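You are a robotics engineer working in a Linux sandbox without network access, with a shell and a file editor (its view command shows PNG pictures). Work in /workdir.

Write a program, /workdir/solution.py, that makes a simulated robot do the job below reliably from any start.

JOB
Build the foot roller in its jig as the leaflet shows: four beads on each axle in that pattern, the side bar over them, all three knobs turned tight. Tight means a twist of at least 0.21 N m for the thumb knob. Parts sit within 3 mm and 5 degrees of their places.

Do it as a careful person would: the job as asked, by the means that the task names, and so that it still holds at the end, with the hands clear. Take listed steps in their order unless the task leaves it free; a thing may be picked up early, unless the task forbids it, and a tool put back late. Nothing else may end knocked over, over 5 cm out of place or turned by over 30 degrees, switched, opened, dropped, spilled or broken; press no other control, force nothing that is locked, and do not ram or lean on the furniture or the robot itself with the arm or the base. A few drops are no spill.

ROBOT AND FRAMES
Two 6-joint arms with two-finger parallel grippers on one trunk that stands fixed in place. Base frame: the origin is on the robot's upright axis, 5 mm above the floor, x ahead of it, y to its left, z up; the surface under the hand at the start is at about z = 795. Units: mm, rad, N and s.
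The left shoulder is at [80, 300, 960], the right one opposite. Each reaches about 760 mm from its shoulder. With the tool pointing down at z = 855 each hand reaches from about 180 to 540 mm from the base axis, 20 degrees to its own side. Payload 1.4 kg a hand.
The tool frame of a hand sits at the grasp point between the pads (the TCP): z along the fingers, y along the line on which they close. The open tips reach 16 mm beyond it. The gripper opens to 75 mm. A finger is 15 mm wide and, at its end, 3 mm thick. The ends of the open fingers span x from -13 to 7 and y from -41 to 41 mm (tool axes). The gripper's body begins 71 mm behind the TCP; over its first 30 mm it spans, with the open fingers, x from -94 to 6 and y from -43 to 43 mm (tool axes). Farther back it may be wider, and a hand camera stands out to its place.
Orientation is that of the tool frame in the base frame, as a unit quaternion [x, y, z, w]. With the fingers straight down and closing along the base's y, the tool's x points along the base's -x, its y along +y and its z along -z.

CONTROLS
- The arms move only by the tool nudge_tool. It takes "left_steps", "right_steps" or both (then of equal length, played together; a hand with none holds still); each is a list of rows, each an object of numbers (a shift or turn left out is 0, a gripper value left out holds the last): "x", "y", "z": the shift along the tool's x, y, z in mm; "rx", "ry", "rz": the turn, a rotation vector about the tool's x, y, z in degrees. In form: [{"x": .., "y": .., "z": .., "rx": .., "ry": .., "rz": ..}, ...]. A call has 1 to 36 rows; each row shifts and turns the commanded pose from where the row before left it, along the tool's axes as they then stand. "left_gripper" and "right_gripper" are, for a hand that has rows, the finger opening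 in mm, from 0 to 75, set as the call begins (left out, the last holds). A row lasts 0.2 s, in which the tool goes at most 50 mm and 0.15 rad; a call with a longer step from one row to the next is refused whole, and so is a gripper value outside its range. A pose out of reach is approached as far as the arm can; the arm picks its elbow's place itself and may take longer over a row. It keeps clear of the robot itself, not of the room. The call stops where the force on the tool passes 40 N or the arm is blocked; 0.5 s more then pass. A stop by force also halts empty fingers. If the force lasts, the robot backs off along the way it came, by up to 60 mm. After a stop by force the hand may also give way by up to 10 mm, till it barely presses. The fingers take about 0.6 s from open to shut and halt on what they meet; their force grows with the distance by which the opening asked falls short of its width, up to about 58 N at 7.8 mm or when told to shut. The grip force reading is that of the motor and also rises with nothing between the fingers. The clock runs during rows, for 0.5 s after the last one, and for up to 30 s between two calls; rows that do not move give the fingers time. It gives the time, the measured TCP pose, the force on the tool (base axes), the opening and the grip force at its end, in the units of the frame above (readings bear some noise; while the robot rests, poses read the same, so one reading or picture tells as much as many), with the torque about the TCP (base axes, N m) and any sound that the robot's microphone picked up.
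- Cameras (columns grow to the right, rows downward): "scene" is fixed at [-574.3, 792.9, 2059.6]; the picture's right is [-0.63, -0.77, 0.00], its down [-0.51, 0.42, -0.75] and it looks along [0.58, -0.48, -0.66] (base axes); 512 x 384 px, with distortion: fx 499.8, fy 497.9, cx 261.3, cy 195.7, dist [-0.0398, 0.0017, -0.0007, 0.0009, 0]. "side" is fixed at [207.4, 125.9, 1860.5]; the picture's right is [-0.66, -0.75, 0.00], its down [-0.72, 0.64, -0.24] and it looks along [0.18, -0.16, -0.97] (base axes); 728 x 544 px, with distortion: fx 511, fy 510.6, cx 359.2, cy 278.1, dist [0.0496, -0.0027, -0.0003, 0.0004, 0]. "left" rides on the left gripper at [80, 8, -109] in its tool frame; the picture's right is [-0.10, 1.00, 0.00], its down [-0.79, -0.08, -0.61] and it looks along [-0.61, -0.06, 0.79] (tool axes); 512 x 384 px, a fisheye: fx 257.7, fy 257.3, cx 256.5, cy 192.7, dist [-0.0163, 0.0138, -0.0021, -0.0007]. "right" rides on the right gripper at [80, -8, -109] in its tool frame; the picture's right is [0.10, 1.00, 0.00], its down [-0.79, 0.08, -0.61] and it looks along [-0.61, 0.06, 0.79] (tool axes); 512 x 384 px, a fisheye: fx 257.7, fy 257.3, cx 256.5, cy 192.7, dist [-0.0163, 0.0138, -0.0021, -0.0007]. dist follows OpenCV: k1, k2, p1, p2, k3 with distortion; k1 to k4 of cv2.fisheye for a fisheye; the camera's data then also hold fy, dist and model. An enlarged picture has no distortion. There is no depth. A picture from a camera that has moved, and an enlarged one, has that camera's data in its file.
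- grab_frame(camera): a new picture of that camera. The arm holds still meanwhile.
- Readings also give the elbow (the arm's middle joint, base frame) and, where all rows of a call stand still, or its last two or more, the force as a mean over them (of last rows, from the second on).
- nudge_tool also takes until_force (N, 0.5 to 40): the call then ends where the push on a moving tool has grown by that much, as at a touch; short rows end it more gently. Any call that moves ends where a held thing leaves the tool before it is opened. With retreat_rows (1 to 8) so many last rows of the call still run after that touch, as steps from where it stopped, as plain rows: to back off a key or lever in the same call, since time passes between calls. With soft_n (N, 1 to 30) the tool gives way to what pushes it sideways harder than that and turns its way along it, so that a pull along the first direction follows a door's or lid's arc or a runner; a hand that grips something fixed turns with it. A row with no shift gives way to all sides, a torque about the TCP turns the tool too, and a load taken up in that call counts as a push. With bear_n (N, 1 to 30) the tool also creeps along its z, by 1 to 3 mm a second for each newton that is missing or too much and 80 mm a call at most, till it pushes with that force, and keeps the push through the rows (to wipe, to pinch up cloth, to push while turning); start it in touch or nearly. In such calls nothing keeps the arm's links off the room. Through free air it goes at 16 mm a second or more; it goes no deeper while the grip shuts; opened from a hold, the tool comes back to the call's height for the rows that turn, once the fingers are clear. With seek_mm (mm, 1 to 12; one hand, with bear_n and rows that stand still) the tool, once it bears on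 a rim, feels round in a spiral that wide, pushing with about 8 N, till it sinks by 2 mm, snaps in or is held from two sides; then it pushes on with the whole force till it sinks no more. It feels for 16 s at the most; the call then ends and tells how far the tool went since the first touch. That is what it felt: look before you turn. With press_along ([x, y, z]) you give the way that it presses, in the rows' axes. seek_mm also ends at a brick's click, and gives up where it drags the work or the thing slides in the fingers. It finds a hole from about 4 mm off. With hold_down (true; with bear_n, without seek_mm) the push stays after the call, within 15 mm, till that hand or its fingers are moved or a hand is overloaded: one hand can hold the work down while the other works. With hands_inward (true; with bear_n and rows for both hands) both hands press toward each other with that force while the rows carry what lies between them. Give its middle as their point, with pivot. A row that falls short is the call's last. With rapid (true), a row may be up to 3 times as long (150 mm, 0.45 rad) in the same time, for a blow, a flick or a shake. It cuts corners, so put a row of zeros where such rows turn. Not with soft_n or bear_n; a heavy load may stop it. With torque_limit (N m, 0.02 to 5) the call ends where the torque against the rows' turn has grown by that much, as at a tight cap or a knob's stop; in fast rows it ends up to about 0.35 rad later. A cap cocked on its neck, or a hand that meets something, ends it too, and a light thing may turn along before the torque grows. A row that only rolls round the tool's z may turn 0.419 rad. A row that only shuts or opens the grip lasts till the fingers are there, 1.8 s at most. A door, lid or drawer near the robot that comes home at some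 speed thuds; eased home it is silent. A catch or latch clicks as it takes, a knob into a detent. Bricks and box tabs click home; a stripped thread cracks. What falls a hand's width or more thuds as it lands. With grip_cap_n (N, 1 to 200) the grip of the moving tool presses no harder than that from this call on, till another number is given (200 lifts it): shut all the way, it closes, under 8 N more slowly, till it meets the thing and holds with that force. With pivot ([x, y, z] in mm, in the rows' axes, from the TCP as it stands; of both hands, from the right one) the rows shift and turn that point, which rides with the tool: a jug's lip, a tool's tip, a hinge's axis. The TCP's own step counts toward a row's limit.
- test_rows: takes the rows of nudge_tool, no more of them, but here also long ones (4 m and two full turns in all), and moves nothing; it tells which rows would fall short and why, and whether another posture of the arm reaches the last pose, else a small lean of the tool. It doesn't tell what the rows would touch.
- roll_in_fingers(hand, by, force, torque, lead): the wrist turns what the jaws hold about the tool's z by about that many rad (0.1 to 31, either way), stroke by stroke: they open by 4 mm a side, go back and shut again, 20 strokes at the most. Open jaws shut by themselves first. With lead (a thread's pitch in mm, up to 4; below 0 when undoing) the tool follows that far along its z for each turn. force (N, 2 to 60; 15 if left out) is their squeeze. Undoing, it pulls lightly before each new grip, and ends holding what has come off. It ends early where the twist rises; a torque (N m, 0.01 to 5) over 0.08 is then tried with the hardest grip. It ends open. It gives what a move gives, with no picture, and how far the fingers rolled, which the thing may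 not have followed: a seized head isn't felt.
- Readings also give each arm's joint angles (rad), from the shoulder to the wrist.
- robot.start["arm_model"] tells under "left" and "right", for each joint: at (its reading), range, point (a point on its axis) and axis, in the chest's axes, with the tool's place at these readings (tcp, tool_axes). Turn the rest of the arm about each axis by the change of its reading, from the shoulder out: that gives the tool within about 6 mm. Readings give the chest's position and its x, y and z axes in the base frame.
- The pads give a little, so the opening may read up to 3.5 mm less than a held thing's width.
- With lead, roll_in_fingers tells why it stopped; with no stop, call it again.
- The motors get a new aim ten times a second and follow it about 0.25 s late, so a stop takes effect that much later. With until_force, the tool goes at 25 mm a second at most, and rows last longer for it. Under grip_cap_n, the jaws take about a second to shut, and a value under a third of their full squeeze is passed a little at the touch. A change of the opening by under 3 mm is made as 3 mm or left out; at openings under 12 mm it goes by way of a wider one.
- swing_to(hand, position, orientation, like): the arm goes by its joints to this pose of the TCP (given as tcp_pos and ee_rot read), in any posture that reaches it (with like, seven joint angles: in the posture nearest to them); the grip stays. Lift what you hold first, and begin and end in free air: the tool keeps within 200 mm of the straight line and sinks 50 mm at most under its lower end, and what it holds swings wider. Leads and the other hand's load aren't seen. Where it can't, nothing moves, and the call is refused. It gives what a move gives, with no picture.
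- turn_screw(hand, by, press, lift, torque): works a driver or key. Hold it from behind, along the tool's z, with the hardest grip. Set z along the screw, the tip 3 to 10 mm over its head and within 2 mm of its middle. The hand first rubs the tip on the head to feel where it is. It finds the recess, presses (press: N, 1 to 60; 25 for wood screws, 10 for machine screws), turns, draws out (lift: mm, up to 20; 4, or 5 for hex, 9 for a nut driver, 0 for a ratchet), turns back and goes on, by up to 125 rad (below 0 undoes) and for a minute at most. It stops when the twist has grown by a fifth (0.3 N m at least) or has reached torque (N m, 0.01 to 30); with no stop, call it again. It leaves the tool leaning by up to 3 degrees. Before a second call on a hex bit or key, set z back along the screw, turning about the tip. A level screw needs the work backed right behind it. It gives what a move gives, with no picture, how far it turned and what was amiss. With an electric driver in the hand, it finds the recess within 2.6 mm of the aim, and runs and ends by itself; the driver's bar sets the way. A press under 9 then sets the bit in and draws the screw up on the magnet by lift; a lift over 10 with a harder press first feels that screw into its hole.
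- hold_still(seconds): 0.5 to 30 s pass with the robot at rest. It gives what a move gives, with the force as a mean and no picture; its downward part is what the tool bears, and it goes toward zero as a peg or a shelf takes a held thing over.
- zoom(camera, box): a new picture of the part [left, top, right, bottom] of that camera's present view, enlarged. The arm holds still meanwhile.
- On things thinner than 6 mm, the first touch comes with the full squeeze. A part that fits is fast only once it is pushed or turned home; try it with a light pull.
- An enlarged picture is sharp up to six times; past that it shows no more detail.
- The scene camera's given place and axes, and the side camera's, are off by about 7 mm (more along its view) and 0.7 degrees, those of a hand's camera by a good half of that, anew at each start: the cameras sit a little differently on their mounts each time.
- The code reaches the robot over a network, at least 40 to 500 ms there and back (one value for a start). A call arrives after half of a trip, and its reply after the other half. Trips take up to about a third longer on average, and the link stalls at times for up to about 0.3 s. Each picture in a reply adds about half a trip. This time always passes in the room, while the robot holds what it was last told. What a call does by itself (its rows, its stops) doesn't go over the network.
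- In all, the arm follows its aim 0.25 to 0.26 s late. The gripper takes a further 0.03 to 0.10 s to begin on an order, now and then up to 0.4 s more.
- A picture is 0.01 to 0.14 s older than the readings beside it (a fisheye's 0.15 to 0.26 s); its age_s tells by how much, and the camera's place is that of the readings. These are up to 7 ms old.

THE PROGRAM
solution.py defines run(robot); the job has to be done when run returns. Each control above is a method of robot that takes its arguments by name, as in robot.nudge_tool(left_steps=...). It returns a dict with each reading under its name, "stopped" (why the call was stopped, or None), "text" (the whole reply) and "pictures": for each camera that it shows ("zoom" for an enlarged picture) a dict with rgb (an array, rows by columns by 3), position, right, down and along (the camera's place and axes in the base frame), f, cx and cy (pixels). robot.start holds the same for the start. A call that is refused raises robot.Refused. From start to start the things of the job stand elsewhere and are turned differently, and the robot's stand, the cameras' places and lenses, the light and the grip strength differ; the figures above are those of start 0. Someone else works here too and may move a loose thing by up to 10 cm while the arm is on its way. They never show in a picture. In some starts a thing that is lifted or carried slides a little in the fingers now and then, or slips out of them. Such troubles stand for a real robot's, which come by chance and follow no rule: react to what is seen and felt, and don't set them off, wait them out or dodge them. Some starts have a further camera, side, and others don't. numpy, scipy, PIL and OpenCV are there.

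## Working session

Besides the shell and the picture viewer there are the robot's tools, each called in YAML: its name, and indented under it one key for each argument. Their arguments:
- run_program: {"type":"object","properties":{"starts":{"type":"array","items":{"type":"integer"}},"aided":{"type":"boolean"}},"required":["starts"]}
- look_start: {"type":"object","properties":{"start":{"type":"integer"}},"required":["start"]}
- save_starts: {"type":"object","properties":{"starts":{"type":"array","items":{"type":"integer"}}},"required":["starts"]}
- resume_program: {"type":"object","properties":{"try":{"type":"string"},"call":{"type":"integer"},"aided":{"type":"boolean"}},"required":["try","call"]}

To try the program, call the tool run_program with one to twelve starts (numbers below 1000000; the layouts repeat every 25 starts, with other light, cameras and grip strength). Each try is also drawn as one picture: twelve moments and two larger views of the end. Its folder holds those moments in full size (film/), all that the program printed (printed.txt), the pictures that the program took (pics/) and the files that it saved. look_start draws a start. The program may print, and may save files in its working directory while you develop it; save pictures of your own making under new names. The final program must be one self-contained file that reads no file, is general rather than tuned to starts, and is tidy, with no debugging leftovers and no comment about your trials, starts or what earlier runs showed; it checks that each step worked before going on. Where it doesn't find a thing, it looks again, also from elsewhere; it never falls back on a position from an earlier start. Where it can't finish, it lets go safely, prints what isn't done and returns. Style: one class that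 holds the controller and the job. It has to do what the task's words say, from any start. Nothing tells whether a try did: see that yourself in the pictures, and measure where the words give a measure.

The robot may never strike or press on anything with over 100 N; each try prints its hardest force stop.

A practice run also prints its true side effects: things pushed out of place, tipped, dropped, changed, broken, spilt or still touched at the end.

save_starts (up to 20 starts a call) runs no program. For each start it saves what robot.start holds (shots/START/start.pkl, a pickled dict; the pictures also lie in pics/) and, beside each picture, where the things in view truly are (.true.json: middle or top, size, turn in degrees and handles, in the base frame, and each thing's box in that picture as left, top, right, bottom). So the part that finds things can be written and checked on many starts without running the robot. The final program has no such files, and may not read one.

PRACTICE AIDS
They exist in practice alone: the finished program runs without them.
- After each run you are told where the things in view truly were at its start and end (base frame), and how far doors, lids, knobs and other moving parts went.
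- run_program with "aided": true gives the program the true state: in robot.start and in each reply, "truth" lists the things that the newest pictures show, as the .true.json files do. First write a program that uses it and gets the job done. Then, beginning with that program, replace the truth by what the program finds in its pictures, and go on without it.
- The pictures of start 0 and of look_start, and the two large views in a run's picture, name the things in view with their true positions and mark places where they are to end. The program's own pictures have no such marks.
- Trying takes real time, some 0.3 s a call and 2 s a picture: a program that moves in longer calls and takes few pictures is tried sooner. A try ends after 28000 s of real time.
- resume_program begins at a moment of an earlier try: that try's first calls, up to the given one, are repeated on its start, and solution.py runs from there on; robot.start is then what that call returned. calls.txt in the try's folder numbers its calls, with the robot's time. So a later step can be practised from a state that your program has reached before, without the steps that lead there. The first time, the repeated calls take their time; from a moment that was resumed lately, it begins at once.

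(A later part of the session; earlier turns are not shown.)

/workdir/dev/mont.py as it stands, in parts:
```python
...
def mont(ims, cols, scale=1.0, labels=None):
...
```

```bash
cd /workdir && cat dev/x_a.py dev/x_b.py dev/x_c.py dev/x_e.py dev/x_f.py
```

```text
def tol(r,xy,z): return np.array([r*DEG]*3+[xy,xy,z])
def pick(d,g):
    a,t=g.arm,g.thing
    d.travel(a,motor_joints(a,shifted(g.tool,HOVER*g.up)),g.gap); d.show(a,'hover'); d.say(dd(tool_pose(a),shifted(g.tool,HOVER*g.up)))
    d.tag='hover'; v=d.look(a,t.pose[:3,3],110 if t.shape is BAR else 40)
    f=fit(t,[v],[.03,.03,.03,4,4,1.5],others=[o for o in d.things if o is not t]); v.fits=[f]; d.say('seen',dd(f.pose,t.pose),f.score)
    tool=f.pose@inv(t.pose)@g.tool
    d.glide(a,tool,8); d.say('down',dd(tool_pose(a),tool)); c=d.calls
    ok=d.settle(a,tool,tol(2,1.5,1.5)); d.say('settled',ok,d.calls-c,dd(tool_pose(a),tool))
    d.tag='down'; v=d.look(a,t.pose[:3,3],110 if t.shape is BAR else 40); v.fits=[f]
    d.relax(a,7,gap=0,grip_cap_n=t.shape.squeeze); d.show(a,'gripped'); d.say(dd(tool_pose(a),tool))
    a.load=Record(shape=t.shape,pose=inv(tool_pose(a))@f.pose); d.things=[o for o in d.things if o is not t]
    d.glide(a,shifted(tool_pose(a),HOVER*g.up),8,rest=3); d.show(a,'lifted'); d.say(dd(tool_pose(a),shifted(tool,HOVER*g.up)))
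    T=tool_pose(a); h=Record(shape=t.shape,pose=T@a.load.pose)
    d.tag='held'; v=d.look(a,h.pose[:3,3],110 if t.shape is BAR else 35); f=fit(h,[v],[.05,.1,.05,3,2,3],axes=T[:3,:3]); v.fits=[f]
    d.say('held',f.score,dd(inv(T)@f.pose,a.load.pose),(inv(T)@f.pose)[:3,2:].T.ravel()); a.load.pose=inv(T)@f.pose
def main(d):
    d.survey(); d.checkpoint('survey'); F=d.frame; d.say(F.pose[:3,3])
    for k,a in ((2,d.L),(0,d.R)):
        seat=F.pose@rigid(shift=(AXLES[k],0,13))
        G=[(g.merit,h,g) for t in d.things if t.shape is GROOVED for h,g in grasps(d.room(without=t),[a],t).items() if h[1]==35]
        _,h,g=max(G,key=lambda x:x[0]); d.say(h,g.merit,g.thing.pose[:3,3])
        pick(d,g)
        grip=inv(a.load.pose); w=max(descents(d.room(),a,GROOVED,grip,seat),key=lambda w:w.merit); d.say('way',w.top,w.lowest,w.merit)
        at=lambda z: shifted(w.goal,z*EZ)@inv(a.load.pose)
        d.travel(a,motor_joints(a,at(w.top+8))); d.say('over',dd(tool_pose(a),at(w.top+8)))
        for i in range(2):
            c=d.calls; ok=d.settle(a,at(w.top+6),tol(2,.8,3),a.load.pose[:3,3]); d.say('settled',ok,d.calls-c,dd(tool_pose(a),at(w.top+6)))
            T=tool_pose(a); hh=Record(shape=GROOVED,pose=T@a.load.pose)
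            d.tag='over'; v=d.look(a,hh.pose[:3,3]-40*EZ,95); f=fit(hh,[v],[.05,.1,.05,3,2,3],axes=T[:3,:3]); ff=fit(F,[v],[.005,.005,.01,3,3,3],others=[f]); v.fits=[f,ff]
            d.say('bead',dd(f.pose,hh.pose),f.score,'frame',dd(ff.pose,F.pose),ff.score)
            a.load.pose=inv(T)@F.pose@inv(ff.pose)@f.pose
        d.checkpoint('over')
        d.glide(a,at(w.top-18),4); d.show(a,'in'); d.say(dd(tool_pose(a),at(w.top-18)))
        c=d.calls; ok=d.settle(a,at(w.top-18),tol(1.5,.8,3),a.load.pose[:3,3]); d.say('settled',ok,d.calls-c,dd(tool_pose(a),at(w.top-18)))
        d.say('sink',d.sink(a,16),dd(tool_pose(a),at(w.top-34)))
        d.glide(a,at(w.lowest),5); d.show(a,'low'); d.say(dd(tool_pose(a),at(w.lowest)))
        d.tag='low'; d.look(a)
        if k==0:
            for dx in (15,30,0):
                d.glide(a,shifted(at(w.lowest),dx*EX),5); d.show(a,'push'); d.say(dd(tool_pose(a),at(w.lowest)))
        a.load=None; d.relax(a,4,gap=51); d.show(a,'open')
        d.glide(a,shifted(tool_pose(a),(w.top+8-w.lowest)*EZ),8)
        d.built.append(Record(shape=GROOVED,pose=seat)); d.tag='after'; d.look(a)
        d.travel(a,a.park)
def tol(r,xy,z): return np.array([r*DEG]*3+[xy,xy,z])
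def pick(d,g):
    a,t=g.arm,g.thing; R={55:110,42:35,29:26}[t.shape.width]
    d.travel(a,motor_joints(a,shifted(g.tool,HOVER*g.up)),g.gap)
    d.tag='hover'; v=d.look(a,t.pose[:3,3],R+5)
    f=fit(t,[v],[.01,.01,.03,4,4,1.5],others=[o for o in d.things if o is not t]); v.fits=[f]; d.say('seen',dd(f.pose,t.pose),f.score)
    tool=f.pose@inv(t.pose)@g.tool
    d.glide(a,tool,8); c=d.calls
    ok=d.settle(a,tool,tol(2,1.5,1.5)); d.say('settled',ok,d.calls-c,dd(tool_pose(a),tool))
    d.relax(a,7,gap=0,grip_cap_n=t.shape.squeeze); d.show(a,'gripped'); d.say(dd(tool_pose(a),tool))
    a.load=Record(shape=t.shape,pose=inv(tool_pose(a))@f.pose); d.things=[o for o in d.things if o is not t]
    d.glide(a,shifted(tool_pose(a),HOVER*g.up),8,rest=3); d.say('lifted',dd(tool_pose(a),shifted(tool,HOVER*g.up)))
    T=tool_pose(a); h=Record(shape=t.shape,pose=T@a.load.pose)
    d.tag='held'; v=d.look(a,h.pose[:3,3],R); f=fit(h,[v],[.05,.1,.05,3,2,3],axes=T[:3,:3]); v.fits=[f]
    d.say('held',f.score,dd(inv(T)@f.pose,a.load.pose),(inv(T)@f.pose)[:3,2:].T.ravel()); a.load.pose=inv(T)@f.pose
def reg(V,hh,f,F):
    for k,v in enumerate(V):
        m=rigid(shift=hh.pose[:3,3]); C=stepped(m,f.state[6*k+6:6*k+12])@inv(m); v.fits=[Record(shape=t.shape,pose=C@t.pose,score=t.score) for t in (f,F)]
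def align(d,a,o,w,shape,T6):
    F=d.frame; R={55:110,42:35,29:26}[shape.width]
    at=lambda z: shifted(w.goal,z*EZ)@inv(a.load.pose)
    d.travel(a,motor_joints(a,at(w.top+9))); d.say('over',dd(tool_pose(a),at(w.top+9)))
    P=w.goal[:3,3]+w.top*EZ; T=tool_pose(a)
    d.travel(o,vantage(d.room(o),o,P-8*EZ,apply(T,HAND_SKIN),(T@camera_seat(a))[:3,2]))
    for i in range(4):
        T=tool_pose(a); hh=Record(shape=shape,pose=T@a.load.pose); V=[]
        d.tag='over'; V=[d.look(e,hh.pose[:3,3]-10*EZ,R) for e in (a,o)]
        f=fit(hh,V,[.03,.1,.03,3,2,3],axes=T[:3,:3],anchors=[F],others=d.built); reg(V,hh,f,F)
        d.say('both',dd(f.pose,hh.pose),round(f.score,2),'miss',dd(f.pose,shifted(w.goal,(w.top+4)*EZ)),f.state[6:].reshape(-1,6)[:,3:].ravel())
        a.load.pose=inv(T)@f.pose
        c=d.calls; ok=d.settle(a,at(w.top+4),T6,apply(a.load.pose,-shape.foot*EZ),15); d.say('settled',ok,d.calls-c,dd(tool_pose(a),at(w.top+4)))
        if d.calls==c: break
    return at
def rows_to(a,poses):
    last=a.command; rows=[]
    for c in poses:
        st,last=inv(last)@c,c; rows.append(dict(zip(("x","y","z","rx","ry","rz"),np.r_[st[:3,3],rotvec(st[:3,:3])/DEG].tolist())))
    return rows
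def probe(d,a):
    rng=np.random.default_rng(1); n=0
    while n<150:
        P=TP([rng.uniform(180,330),rng.uniform(-150,450),rng.choice([25,80,200])],rng.uniform(-110,60),rng.uniform(10,55)); q=motor_joints(a,P)
        if q is None: continue
        n+=1; r=d.robot.test_rows(left_steps=rows_to(a,[chain(a,q)[0]])); d.data.append((P,q,r['text']))
        if n==1: d.say(list(r))
def main(d):
    d.survey(); F=d.frame; a,o=d.R,d.L; probe(d,o)
    t=[t for t in d.things if t.shape is BAR][0]
    pick(d,grasps(d.room(without=t),[a],t)[a.name,40,0])
    seat=F.pose@rigid(shift=114*EZ); w=max(descents(d.room(),a,BAR,inv(a.load.pose),seat),key=lambda w:w.merit)
    at=align(d,a,o,w,BAR,np.r_[1.2*DEG,1.2*DEG,.5*DEG,.7,.7,2]); d.checkpoint('barover')
    d.say('sink',d.sink(a,12),dd(tool_pose(a),at(w.top-8)))
    d.glide(a,at(0),3,press=1); d.show(a,'low'); d.say(dd(tool_pose(a),at(0)))
    d.tag='low'; d.look(o,seat[:3,3],110)
    a.load=None; d.relax(a,4,gap=69); d.glide(a,shifted(tool_pose(a),40*EZ),8)
    d.built.append(Record(shape=BAR,pose=seat)); d.tag='after'; v=d.look(o,seat[:3,3],110); v.fits=[d.built[0]]
    d.travel(a,a.park); a,o=o,a
    t=min([t for t in d.things if t.shape is KNOB],key=lambda t:-t.pose[1,3])
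    pick(d,grasps(d.room(without=t),[a],t)[a.name,40,0])
    seat=F.pose@rigid(shift=(60,0,133.5)); W=descents(d.room(),a,KNOB,inv(a.load.pose),seat)
    d.say([(round(bearing((w.goal@inv(a.load.pose))[:3,2])/DEG),round(w.merit)) for w in W])
    w=min(W,key=lambda w:abs(bearing((w.goal@inv(a.load.pose))[:3,2])-20*DEG))
    d.w=w; at=align(d,a,o,w,KNOB,np.r_[1.5*DEG,1.5*DEG,5*DEG,.5,.5,2]); d.checkpoint('knobover')
def tol(r,xy,z): return np.array([r*DEG]*3+[xy,xy,z])
def pick(d,g):
    a,t=g.arm,g.thing; R={55:110,42:35,29:26}[t.shape.width]
    d.travel(a,motor_joints(a,shifted(g.tool,HOVER*g.up)),g.gap)
    d.tag='hover'; v=d.look(a,t.pose[:3,3],R+5)
    f=fit(t,[v],[.01,.01,.03,4,4,1.5],others=[o for o in d.things if o is not t]); v.fits=[f]; d.say('seen',dd(f.pose,t.pose),f.score)
    tool=f.pose@inv(t.pose)@g.tool
    d.glide(a,tool,8); c=d.calls
    ok=d.settle(a,tool,tol(2,1.5,1.5)); d.say('settled',ok,d.calls-c,dd(tool_pose(a),tool))
    d.relax(a,7,gap=0,grip_cap_n=t.shape.squeeze); d.show(a,'gripped'); d.say(dd(tool_pose(a),tool))
    a.load=Record(shape=t.shape,pose=inv(tool_pose(a))@f.pose); d.things=[o for o in d.things if o is not t]
    d.glide(a,shifted(tool_pose(a),HOVER*g.up),8,rest=3); d.say('lifted',dd(tool_pose(a),shifted(tool,HOVER*g.up)))
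    T=tool_pose(a); h=Record(shape=t.shape,pose=T@a.load.pose)
    d.tag='held'; v=d.look(a,h.pose[:3,3],R); f=fit(h,[v],[.05,.1,.05,3,2,3],axes=T[:3,:3]); v.fits=[f]
    d.say('held',f.score,dd(inv(T)@f.pose,a.load.pose),(inv(T)@f.pose)[:3,2:].T.ravel()); a.load.pose=inv(T)@f.pose
def reg(V,hh,f,F):
    for k,v in enumerate(V):
        m=rigid(shift=hh.pose[:3,3]); C=stepped(m,f.state[6*k+6:6*k+12])@inv(m); v.fits=[Record(shape=t.shape,pose=C@t.pose,score=t.score) for t in (f,F)]
def align(d,a,o,w,shape,T6):
    F=d.frame; R={55:110,42:35,29:26}[shape.width]
    at=lambda z: shifted(w.goal,z*EZ)@inv(a.load.pose)
    d.travel(a,motor_joints(a,at(w.top+9))); d.say('over',dd(tool_pose(a),at(w.top+9)))
    P=w.goal[:3,3]+w.top*EZ; T=tool_pose(a)
    d.travel(o,vantage(d.room(o),o,P-8*EZ,apply(T,HAND_SKIN),(T@camera_seat(a))[:3,2]))
    for i in range(4):
        T=tool_pose(a); hh=Record(shape=shape,pose=T@a.load.pose); V=[]
        d.tag='over'; V=[d.look(e,hh.pose[:3,3]-10*EZ,R) for e in (a,o)]
        f=fit(hh,V,[.03,.1,.03,3,2,3],axes=T[:3,:3],anchors=[F],others=d.built); reg(V,hh,f,F)
        d.say('both',dd(f.pose,hh.pose),round(f.score,2),'miss',dd(f.pose,shifted(w.goal,(w.top+4)*EZ)),f.state[6:].reshape(-1,6)[:,3:].ravel())
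        a.load.pose=inv(T)@f.pose
        c=d.calls; ok=d.settle(a,at(w.top+4),T6,apply(a.load.pose,-shape.foot*EZ),15); d.say('settled',ok,d.calls-c,dd(tool_pose(a),at(w.top+4)))
        if d.calls==c: break
    return at
def rows_to(a,poses):
    last=a.command; rows=[]
    for c in poses:
        st,last=inv(last)@c,c; rows.append(dict(zip(("x","y","z","rx","ry","rz"),np.r_[st[:3,3],rotvec(st[:3,:3])/DEG].tolist())))
    return rows
def probe(d,a):
    rng=np.random.default_rng(1); n=0
    while n<150:
        P=TP([rng.uniform(180,330),rng.uniform(-150,450),rng.choice([25,80,200])],rng.uniform(-110,60),rng.uniform(10,55)); q=motor_joints(a,P)
        if q is None: continue
        n+=1; r=d.robot.test_rows(left_steps=rows_to(a,[chain(a,q)[0]])); d.data.append((P,q,r['text']))
        if n==1: d.say(list(r))

def see(d,a,o,K,tag,free=False):
    F=d.frame; d.tag=tag; V=[d.look(e,K.pose[:3,3]-6*EZ,26) for e in (a,o)]
    f=fit(K,V,[.1,.1,.001,3,3,3],anchors=[F],others=d.built); reg(V,K,f,F); d.say(tag,round(f.score,2),dd(f.pose,d.w.goal)); return f
def main(d):
    a,o,w=d.L,d.R,d.w
    held=lambda: Record(shape=KNOB,pose=tool_pose(a)@a.load.pose)
    at=lambda z,s=0: shifted(w.goal,z*EZ)@rigid(rot(EZ*s*DEG))@inv(a.load.pose)
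    tip=apply(a.load.pose,-11.5*EZ); T=tool_pose(a)
    d.say('apart',norm(apply(T,HAND_SKIN)[:,None]-apply(tool_pose(o),HAND_SKIN)).min())
    d.travel(o,vantage(d.room(o),o,w.goal[:3,3],np.vstack([apply(at(8,s),HAND_SKIN) for s in (0,-40,-80)]),(T@camera_seat(a))[:3,2])); d.anchor(a); d.show(o)
    c=d.calls; ok=d.settle(a,at(w.top+4),np.r_[2*DEG,2*DEG,10*DEG,.7,.7,2.5],tip,15); d.say('settled',ok,d.calls-c,dd(held().pose,w.goal))
    see(d,a,o,held(),'over')
    d.say('sink',d.sink(a,12,2)); d.show(a); d.say(dd(held().pose,w.goal)); see(d,a,o,held(),'sunk')
    d.say('sink',d.sink(a,10,2)); d.show(a); d.say(dd(held().pose,w.goal)); f=see(d,a,o,held(),'sunk')
    z=(f.pose-w.goal)[2,3]
    for s in (-30,-60,-85):
        d.glide(a,at(z,s),15,tip,press=2); d.show(a); d.say(dd(held().pose,w.goal)); f=see(d,a,o,held(),'turn')
    d.checkpoint('turned')
    d.relax(a,4,gap=42); d.show(a); see(d,a,o,f,'open')
def tol(r,xy,z): return np.array([r*DEG]*3+[xy,xy,z])
def pick(d,g):
    a,t=g.arm,g.thing; R={55:110,42:35,29:26}[t.shape.width]
    d.travel(a,motor_joints(a,shifted(g.tool,HOVER*g.up)),g.gap)
    d.tag='hover'; v=d.look(a,t.pose[:3,3],R+5)
    f=fit(t,[v],[.01,.01,.03,4,4,1.5],others=[o for o in d.things if o is not t]); v.fits=[f]; d.say('seen',dd(f.pose,t.pose),f.score)
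    tool=f.pose@inv(t.pose)@g.tool
    d.glide(a,tool,8); c=d.calls
    ok=d.settle(a,tool,tol(2,1.5,1.5)); d.say('settled',ok,d.calls-c,dd(tool_pose(a),tool))
    d.relax(a,7,gap=0,grip_cap_n=t.shape.squeeze); d.show(a,'gripped'); d.say(dd(tool_pose(a),tool))
    a.load=Record(shape=t.shape,pose=inv(tool_pose(a))@f.pose); d.things=[o for o in d.things if o is not t]
    d.glide(a,shifted(tool_pose(a),HOVER*g.up),8,rest=3); d.say('lifted',dd(tool_pose(a),shifted(tool,HOVER*g.up)))
    T=tool_pose(a); h=Record(shape=t.shape,pose=T@a.load.pose)
    d.tag='held'; v=d.look(a,h.pose[:3,3],R); f=fit(h,[v],[.05,.1,.05,3,2,3],axes=T[:3,:3]); v.fits=[f]
    d.say('held',f.score,dd(inv(T)@f.pose,a.load.pose),(inv(T)@f.pose)[:3,2:].T.ravel()); a.load.pose=inv(T)@f.pose
def reg(V,hh,f,F):
    for k,v in enumerate(V):
        m=rigid(shift=hh.pose[:3,3]); C=stepped(m,f.state[6*k+6:6*k+12])@inv(m); v.fits=[Record(shape=t.shape,pose=C@t.pose,score=t.score) for t in (f,F)]
def align(d,a,o,w,shape,T6):
    F=d.frame; R={55:110,42:35,29:26}[shape.width]
    at=lambda z: shifted(w.goal,z*EZ)@inv(a.load.pose)
    d.travel(a,motor_joints(a,at(w.top+9))); d.say('over',dd(tool_pose(a),at(w.top+9)))
    P=w.goal[:3,3]+w.top*EZ; T=tool_pose(a)
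    d.travel(o,vantage(d.room(o),o,P-8*EZ,apply(T,HAND_SKIN),(T@camera_seat(a))[:3,2]))
    for i in range(4):
        T=tool_pose(a); hh=Record(shape=shape,pose=T@a.load.pose); V=[]
        d.tag='over'; V=[d.look(e,hh.pose[:3,3]-10*EZ,R) for e in (a,o)]
        f=fit(hh,V,[.03,.1,.03,3,2,3],axes=T[:3,:3],anchors=[F],others=d.built); reg(V,hh,f,F)
        d.say('both',dd(f.pose,hh.pose),round(f.score,2),'miss',dd(f.pose,shifted(w.goal,(w.top+4)*EZ)),f.state[6:].reshape(-1,6)[:,3:].ravel())
        a.load.pose=inv(T)@f.pose
        c=d.calls; ok=d.settle(a,at(w.top+4),T6,apply(a.load.pose,-shape.foot*EZ),15); d.say('settled',ok,d.calls-c,dd(tool_pose(a),at(w.top+4)))
        if d.calls==c: break
    return at
def rows_to(a,poses):
    last=a.command; rows=[]
    for c in poses:
        st,last=inv(last)@c,c; rows.append(dict(zip(("x","y","z","rx","ry","rz"),np.r_[st[:3,3],rotvec(st[:3,:3])/DEG].tolist())))
    return rows
def probe(d,a):
    rng=np.random.default_rng(1); n=0
    while n<150:
        P=TP([rng.uniform(180,330),rng.uniform(-150,450),rng.choice([25,80,200])],rng.uniform(-110,60),rng.uniform(10,55)); q=motor_joints(a,P)
        if q is None: continue
        n+=1; r=d.robot.test_rows(left_steps=rows_to(a,[chain(a,q)[0]])); d.data.append((P,q,r['text']))
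        if n==1: d.say(list(r))

def see(d,a,o,K,tag,free=False):
    F=d.frame; d.tag=tag; V=[d.look(e,K.pose[:3,3]-6*EZ,26) for e in (a,o)]
    f=fit(K,V,[.1,.1,.001,3,3,3],anchors=[F],others=d.built); reg(V,K,f,F); d.say(tag,round(f.score,2),dd(f.pose,d.w.goal)); return f

def fr(d,o,tag):
    d.tag=tag; v=d.look(o,apply(d.frame.pose,70*EZ),110); f=fit(d.frame,[v],[.05,.05,.03,3,3,3],(9,7,5,4,3,2,1.5,1,.7),others=d.built); v.fits=[f]; d.say('   frame',tag,round(f.score,2),dd(f.pose,d.frame.pose))
def main(d):
    a,o,w=d.L,d.R,d.w; a.load=None; T0=tool_pose(a); fr(d,o,'f0')
    for s in ((8,0,0),(-8,0,0),(0,0,0)):
        d.glide(a,shifted(T0,s),3); d.show(a); d.say(dd(tool_pose(a),T0)); fr(d,o,'push')
    z=5.5; d.relax(a,3,gap=44)
    at=lambda h: rigid(None,w.goal[:3,3]+z*EZ)@grip_at(KNOB,h*DEG,40,0)
    for i in range(21):
        d.glide(a,at(10),17,5*EZ); e=dd(tool_pose(a),at(10)); c=d.calls
        d.settle(a,at(10),np.r_[2*DEG,2*DEG,10*DEG,1.5,1.5,2],5*EZ); n=d.calls-c
        d.relax(a,4,gap=0,grip_cap_n=20); T=tool_pose(a); g=a.gap
        goal=w.goal@rigid(rot(-EZ*110*DEG),-.3*EZ)@inv(w.goal)@T
        d.glide(a,goal,15,apply(inv(T),w.goal[:3,3]+10*EZ),press=1)
        d.say(i,'back',e,n,'end',dd(tool_pose(a),goal),'T',d.reply['left_ft_torque'][2],g,a.gap)
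        if i==17: d.checkpoint()
        d.relax(a,3,gap=44)
        if i%3==2 or i>15:
            d.tag='st'; K=Record(shape=KNOB,pose=shifted(w.goal,z*EZ)); V=[d.look(o,K.pose[:3,3]-6*EZ,26)]
            f=fit(K,V,[.01,.01,.001,.1,.1,3],anchors=[d.frame],others=d.built); reg(V,K,f,d.frame); d.say('    z',dd(f.pose,w.goal)); z=(f.pose-w.goal)[2,3]
    fr(d,o,'end')
def tol(r,xy,z): return np.array([r*DEG]*3+[xy,xy,z])
def pick(d,g):
    a,t=g.arm,g.thing; R={55:110,42:35,29:26}[t.shape.width]
    d.travel(a,motor_joints(a,shifted(g.tool,HOVER*g.up)),g.gap)
    d.tag='hover'; v=d.look(a,t.pose[:3,3],R+5)
    f=fit(t,[v],[.01,.01,.03,4,4,1.5],others=[o for o in d.things if o is not t]); v.fits=[f]; d.say('seen',dd(f.pose,t.pose),f.score)
    tool=f.pose@inv(t.pose)@g.tool
    d.glide(a,tool,8); c=d.calls
    ok=d.settle(a,tool,tol(2,1.5,1.5)); d.say('settled',ok,d.calls-c,dd(tool_pose(a),tool))
    d.relax(a,7,gap=0,grip_cap_n=t.shape.squeeze); d.show(a,'gripped'); d.say(dd(tool_pose(a),tool))
    a.load=Record(shape=t.shape,pose=inv(tool_pose(a))@f.pose); d.things=[o for o in d.things if o is not t]
    d.glide(a,shifted(tool_pose(a),HOVER*g.up),8,rest=3); d.say('lifted',dd(tool_pose(a),shifted(tool,HOVER*g.up)))
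    T=tool_pose(a); h=Record(shape=t.shape,pose=T@a.load.pose)
    d.tag='held'; v=d.look(a,h.pose[:3,3],R); f=fit(h,[v],[.05,.1,.05,3,2,3],axes=T[:3,:3]); v.fits=[f]
    d.say('held',f.score,dd(inv(T)@f.pose,a.load.pose),(inv(T)@f.pose)[:3,2:].T.ravel()); a.load.pose=inv(T)@f.pose
def reg(V,hh,f,F):
    for k,v in enumerate(V):
        m=rigid(shift=hh.pose[:3,3]); C=stepped(m,f.state[6*k+6:6*k+12])@inv(m); v.fits=[Record(shape=t.shape,pose=C@t.pose,score=t.score) for t in (f,F)]
def align(d,a,o,w,shape,T6):
    F=d.frame; R={55:110,42:35,29:26}[shape.width]
    at=lambda z: shifted(w.goal,z*EZ)@inv(a.load.pose)
    d.travel(a,motor_joints(a,at(w.top+9))); d.say('over',dd(tool_pose(a),at(w.top+9)))
    P=w.goal[:3,3]+w.top*EZ; T=tool_pose(a)
    d.travel(o,vantage(d.room(o),o,P-8*EZ,apply(T,HAND_SKIN),(T@camera_seat(a))[:3,2]))
    for i in range(4):
        T=tool_pose(a); hh=Record(shape=shape,pose=T@a.load.pose); V=[]
        d.tag='over'; V=[d.look(e,hh.pose[:3,3]-10*EZ,R) for e in (a,o)]
        f=fit(hh,V,[.03,.1,.03,3,2,3],axes=T[:3,:3],anchors=[F],others=d.built); reg(V,hh,f,F)
        d.say('both',dd(f.pose,hh.pose),round(f.score,2),'miss',dd(f.pose,shifted(w.goal,(w.top+4)*EZ)),f.state[6:].reshape(-1,6)[:,3:].ravel())
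        a.load.pose=inv(T)@f.pose
        c=d.calls; ok=d.settle(a,at(w.top+4),T6,apply(a.load.pose,-shape.foot*EZ),15); d.say('settled',ok,d.calls-c,dd(tool_pose(a),at(w.top+4)))
        if d.calls==c: break
    return at
def rows_to(a,poses):
    last=a.command; rows=[]
    for c in poses:
        st,last=inv(last)@c,c; rows.append(dict(zip(("x","y","z","rx","ry","rz"),np.r_[st[:3,3],rotvec(st[:3,:3])/DEG].tolist())))
    return rows
def probe(d,a):
    rng=np.random.default_rng(1); n=0
    while n<150:
        P=TP([rng.uniform(180,330),rng.uniform(-150,450),rng.choice([25,80,200])],rng.uniform(-110,60),rng.uniform(10,55)); q=motor_joints(a,P)
        if q is None: continue
        n+=1; r=d.robot.test_rows(left_steps=rows_to(a,[chain(a,q)[0]])); d.data.append((P,q,r['text']))
        if n==1: d.say(list(r))

def see(d,a,o,K,tag,free=False):
    F=d.frame; d.tag=tag; V=[d.look(e,K.pose[:3,3]-6*EZ,26) for e in (a,o)]
    f=fit(K,V,[.1,.1,.001,3,3,3],anchors=[F],others=d.built); reg(V,K,f,F); d.say(tag,round(f.score,2),dd(f.pose,d.w.goal)); return f

def fr(d,o,tag):
    d.tag=tag; v=d.look(o,apply(d.frame.pose,70*EZ),110); f=fit(d.frame,[v],[.05,.05,.03,3,3,3],(9,7,5,4,3,2,1.5,1,.7),others=d.built); v.fits=[f]; d.say('   frame',tag,round(f.score,2),dd(f.pose,d.frame.pose))

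def main(d):
    a,o,w=d.L,d.R,d.w; a.load=None; z=0.2; d.relax(a,3,gap=44)
    at=lambda h: rigid(None,w.goal[:3,3]+z*EZ)@grip_at(KNOB,h*DEG,40,0)
    for i in range(3):
        d.glide(a,at(10),17,5*EZ); d.settle(a,at(10),np.r_[2*DEG,2*DEG,10*DEG,1.2,1.2,1.5],5*EZ)
        d.relax(a,4,gap=0,grip_cap_n=(30,40,200)[i]); T=tool_pose(a); piv=apply(inv(T),w.goal[:3,3]+10*EZ); out=[]; last=a.joints
        for s in range(9,109,9):
            goal=w.goal@rigid(rot(-EZ*s*DEG))@inv(w.goal)@T; q=motor_joints(a,goal,a.slack); aim=aim_for(a,q,np.sign(q-last),1); last=q
            d.play(a,[aim,aim]); e=difference(tool_pose(a),goal); out.append('%d:%.1f/%.2f'%(s,e[2]/DEG,d.reply['left_ft_torque'][2]))
        d.say(' '.join(out)); d.show(a); d.say(dd(tool_pose(a),goal)); fr(d,o,'tight')
        d.relax(a); d.relax(a,3,gap=44)
    fr(d,o,'end')
```

View /workdir/start0/pics/000_side.png

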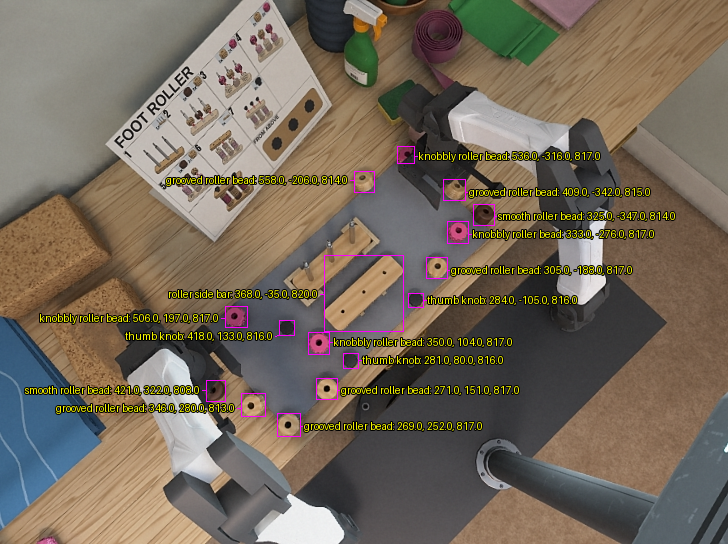

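```bash
cd /workdir && ls shots | tr '\n' ' ' && ls shots/1 shots/1/pics && python3 -c "
import json,glob,collections
for s in range(25):
    fs=sorted(glob.glob(f'shots/{s}/pics/*.true.json'))
    T={}
    for f in fs:
        j=json.load(open(f))
        L=j if isinstance(j,list) else j.get('things',j)
        if s==0 and f==fs[0]: print(str(j)[:700])
        for t in L: T[(t['name'],tuple(t.get('middle',t.get('top',[]))))]=1
    print(s,[f.split('_')[-1][:-10] for f in fs],dict(collections.Counter(k[0] for k in T)))
"
```

```text
0 1 10 11 12 13 14 15 16 17 18 19 2 20 21 22 23 24 25 26 27 28 29 3 30 31 32 33 34 35 36 37 38 39 4 5 6 7 8 9 shots/1:
pics
start.pkl

shots/1/pics:
000_left.json
000_left.png
000_left.true.json
000_right.json
000_right.png
000_right.true.json
000_scene.json
000_scene.png
000_scene.true.json
000_side.json
000_side.png
000_side.true.json
{'time_s': 0.0, 'things': [{'name': 'grooved roller bead', 'centre': [558.0, -206.0, 814.0], 'size': [42.0, 42.0, 26.0], 'yaw': -113.0, 'tilt': 21, 'foot_top_z': [792.0, 836.0], 'box': [0, 233, 19, 254]}, {'name': 'knobbly roller bead', 'centre': [506.0, 197.0, 817.0], 'size': [42.0, 42.0, 26.0], 'yaw': -85.0, 'tilt': 0, 'foot_top_z': [804.0, 830.0]}, {'name': 'knobbly roller bead', 'centre': [333.0, -276.0, 817.0], 'size': [42.0, 42.0, 26.0], 'yaw': -88.0, 'tilt': 0, 'foot_top_z': [804.0, 830.0]}, {'name': 'grooved roller bead', 'centre': [271.0, 151.0, 817.0], 'size': [42.0, 42.0, 26.0], 'yaw': -112.0, 'tilt': 0, 'foot_top_z': [804.0, 830.0], 'box': [36, -27, 118, 55]}, {'name': 'smooth ro
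0 ['left', 'right', 'scene', 'side'] {'grooved roller bead': 1, 'knobbly roller bead': 1, 'smooth roller bead': 1, 'roller side bar': 1, 'thumb knob': 1}
1 ['left', 'right', 'scene', 'side'] {'grooved roller bead': 1, 'knobbly roller bead': 1, 'smooth roller bead': 1, 'roller side bar': 1, 'thumb knob': 1}
2 ['left', 'right', 'scene', 'side'] {'grooved roller bead': 1, 'knobbly roller bead': 1, 'smooth roller bead': 1, 'roller side bar': 1, 'thumb knob': 1}
3 ['left', 'right', 'scene', 'side'] {'grooved roller bead': 1, 'knobbly roller bead': 1, 'smooth roller bead': 1, 'roller side bar': 1, 'thumb knob': 1}
4 ['left', 'right', 'scene', 'side'] {'grooved roller bead': 1, 'knobbly roller bead': 1, 'smooth roller bead': 1, 'roller side bar': 1, 'thumb knob': 1}
5 ['left', 'right', 'scene', 'side'] {'grooved roller bead': 1, 'knobbly roller bead': 1, 'smooth roller bead': 1, 'roller side bar': 1, 'thumb knob': 1}
6 ['left', 'right', 'scene', 'side'] {'grooved roller bead': 1, 'knobbly roller bead': 1, 'smooth roller bead': 1, 'roller side bar': 1, 'thumb knob': 1}
7 ['left', 'right', 'scene', 'side'] {'grooved roller bead': 1, 'knobbly roller bead': 1, 'smooth roller bead': 1, 'roller side bar': 1, 'thumb knob': 1}
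8 ['left', 'right', 'scene', 'side'] {'grooved roller bead': 1, 'knobbly roller bead': 1, 'smooth roller bead': 1, 'roller side bar': 1, 'thumb knob': 1}
9 ['left', 'right', 'scene', 'side'] {'grooved roller bead': 1, 'knobbly roller bead': 1, 'smooth roller bead': 1, 'roller side bar': 1, 'thumb knob': 1}
10 ['left', 'right', 'scene', 'side'] {'grooved roller bead': 1, 'knobbly roller bead': 1, 'smooth roller bead': 1, 'roller side bar': 1, 'thumb knob': 1}
11 ['left', 'right', 'scene', 'side'] {'grooved roller bead': 1, 'knobbly roller bead': 1, 'smooth roller bead': 1, 'roller side bar': 1, 'thumb knob': 1}
12 ['left', 'right', 'scene', 'side'] {'grooved roller bead': 1, 'knobbly roller bead': 1, 'smooth roller bead': 1, 'roller side bar': 1, 'thumb knob': 1}
13 ['left', 'right', 'scene', 'side'] {'grooved roller bead': 1, 'knobbly roller bead': 1, 'smooth roller bead': 1, 'roller side bar': 1, 'thumb knob': 1}
14 ['left', 'right', 'scene', 'side'] {'grooved roller bead': 1, 'knobbly roller bead': 1, 'smooth roller bead': 1, 'roller side bar': 1, 'thumb knob': 1}
15 ['left', 'right', 'scene', 'side'] {'grooved roller bead': 1, 'knobbly roller bead': 1, 'smooth roller bead': 1, 'roller side bar': 1, 'thumb knob': 1}
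16 ['left', 'right', 'scene', 'side'] {'grooved roller bead': 1, 'knobbly roller bead': 1, 'smooth roller bead': 1, 'roller side bar': 1, 'thumb knob': 1}
17 ['left', 'right', 'scene', 'side'] {'grooved roller bead': 1, 'knobbly roller bead': 1, 'smooth roller bead': 1, 'roller side bar': 1, 'thumb knob': 1}
18 ['left', 'right', 'scene', 'side'] {'grooved roller bead': 1, 'knobbly roller bead': 1, 'smooth roller bead': 1, 'roller side bar': 1, 'thumb knob': 1}
19 ['left', 'right', 'scene', 'side'] {'grooved roller bead': 1, 'knobbly roller bead': 1, 'smooth roller bead': 1, 'roller side bar': 1, 'thumb knob': 1}
20 ['left', 'right', 'scene', 'side'] {'grooved roller bead': 1, 'knobbly roller bead': 1, 'smooth roller bead': 1, 'roller side bar': 1, 'thumb knob': 1}
21 ['left', 'right', 'scene', 'side'] {'grooved roller bead': 1, 'knobbly roller bead': 1, 'smooth roller bead': 1, 'roller side bar': 1, 'thumb knob': 1}
22 ['left', 'right', 'scene', 'side'] {'grooved roller bead': 1, 'knobbly roller bead': 1, 'smooth roller bead': 1, 'roller side bar': 1, 'thumb knob': 1}
23 ['left', 'right', 'scene', 'side'] {'grooved roller bead': 1, 'knobbly roller bead': 1, 'smooth roller bead': 1, 'roller side bar': 1, 'thumb knob': 1}
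24 ['left', 'right', 'scene', 'side'] {'grooved roller bead': 1, 'knobbly roller bead': 1, 'smooth roller bead': 1, 'roller side bar': 1, 'thumb knob': 1}
```

```bash
cd /workdir && cat dev/mont.py && python3 -c "
import json,glob,collections,cv2,numpy as np,sys
sys.path.insert(0,'dev')
from mont import mont
ims=[]
for s in range(25):
    fs=sorted(glob.glob(f'shots/{s}/pics/*.true.json'))
    T={}
    for f in fs:
        for t in json.load(open(f))['things']: T[(t['name'],tuple(t['centre']))]=1
    c=collections.Counter(k[0] for k in T); print(s,[c[k] for k in sorted(c)],end='; ')
    im=cv2.imread(f'shots/{s}/pics/000_side.png')
    hsv=cv2.cvtColor(im,cv2.COLOR_BGR2HSV)
    ims.append(im)
# find leaflet by SIFT against start 0
ref=ims[0]; sift=cv2.SIFT_create(contrastThreshold=0.01)
quad=np.float32([[105,145],[268,-20],[332,110],[212,240]])
m=np.zeros(ref.shape[:2],np.uint8); cv2.fillConvexPoly(m,quad.astype(int),1)
up=lambda i: cv2.resize(i,None,fx=2,fy=2,interpolation=cv2.INTER_CUBIC)
k0,d0=sift.detectAndCompute(up(ref),up(m))
H0=cv2.getPerspectiveTransform(quad*2,np.float32([[0,0],[300,0],[300,210],[0,210]]))
out=[]
for im in ims:
    k,d=sift.detectAndCompute(up(im),None)
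    ms=[a for a,b in cv2.BFMatcher().knnMatch(d0,d,k=2) if a.distance<0.8*b.distance]
    H=None
    if len(ms)>6: H,_=cv2.findHomography(np.float32([k[a.trainIdx].pt for a in ms]),np.float32([k0[a.queryIdx].pt for a in ms]),cv2.RANSAC,4)
    out.append(cv2.warpPerspective(up(im),H0@H,(300,210)) if H is not None else np.zeros((210,300,3),np.uint8))
cv2.imwrite('v/a.png',mont(out,5,1,[str(i) for i in range(25)]))
"
```

```text
import sys, cv2, numpy as np
def mont(ims, cols, scale=1.0, labels=None):
    ims=[cv2.resize(i,None,fx=scale,fy=scale,interpolation=cv2.INTER_CUBIC if scale>1 else cv2.INTER_AREA) if scale!=1 else i.copy() for i in ims]
    h=max(i.shape[0] for i in ims); w=max(i.shape[1] for i in ims)
    rows=(len(ims)+cols-1)//cols
    out=np.zeros((rows*h,cols*w,3),np.uint8)
    for k,i in enumerate(ims):
        if labels: cv2.putText(i,str(labels[k]),(3,14),0,0.5,(0,255,255),1)
        out[(k//cols)*h:(k//cols)*h+i.shape[0],(k%cols)*w:(k%cols)*w+i.shape[1]]=i
    return out
if __name__=='__main__':
    o,cols,scale=sys.argv[1],int(sys.argv[2]),float(sys.argv[3])
    fs=sys.argv[4:]
    cv2.imwrite(o,mont([cv2.imread(f) for f in fs],cols,scale,['/'.join(f.split('/')[-3:]) for f in fs]))
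0 [6, 4, 1, 2, 3]; 1 [6, 4, 1, 2, 3]; 2 [6, 4, 1, 2, 3]; 3 [6, 4, 1, 2, 3]; 4 [6, 4, 1, 2, 3]; 5 [6, 4, 1, 2, 3]; 6 [6, 4, 1, 2, 3]; 7 [6, 4, 1, 2, 3]; 8 [6, 4, 1, 2, 3]; 9 [6, 4, 1, 2, 3]; 10 [6, 4, 1, 2, 3]; 11 [6, 4, 1, 2, 3]; 12 [6, 4, 1, 2, 3]; 13 [6, 4, 1, 2, 3]; 14 [6, 4, 1, 2, 3]; 15 [6, 4, 1, 2, 3]; 16 [6, 4, 1, 2, 3]; 17 [6, 4, 1, 2, 3]; 18 [6, 4, 1, 2, 3]; 19 [6, 4, 1, 2, 3]; 20 [6, 4, 1, 2, 3]; 21 [6, 4, 1, 2, 3]; 22 [6, 4, 1, 2, 3]; 23 [6, 4, 1, 2, 3]; 24 [6, 4, 1, 2, 3]; 
```

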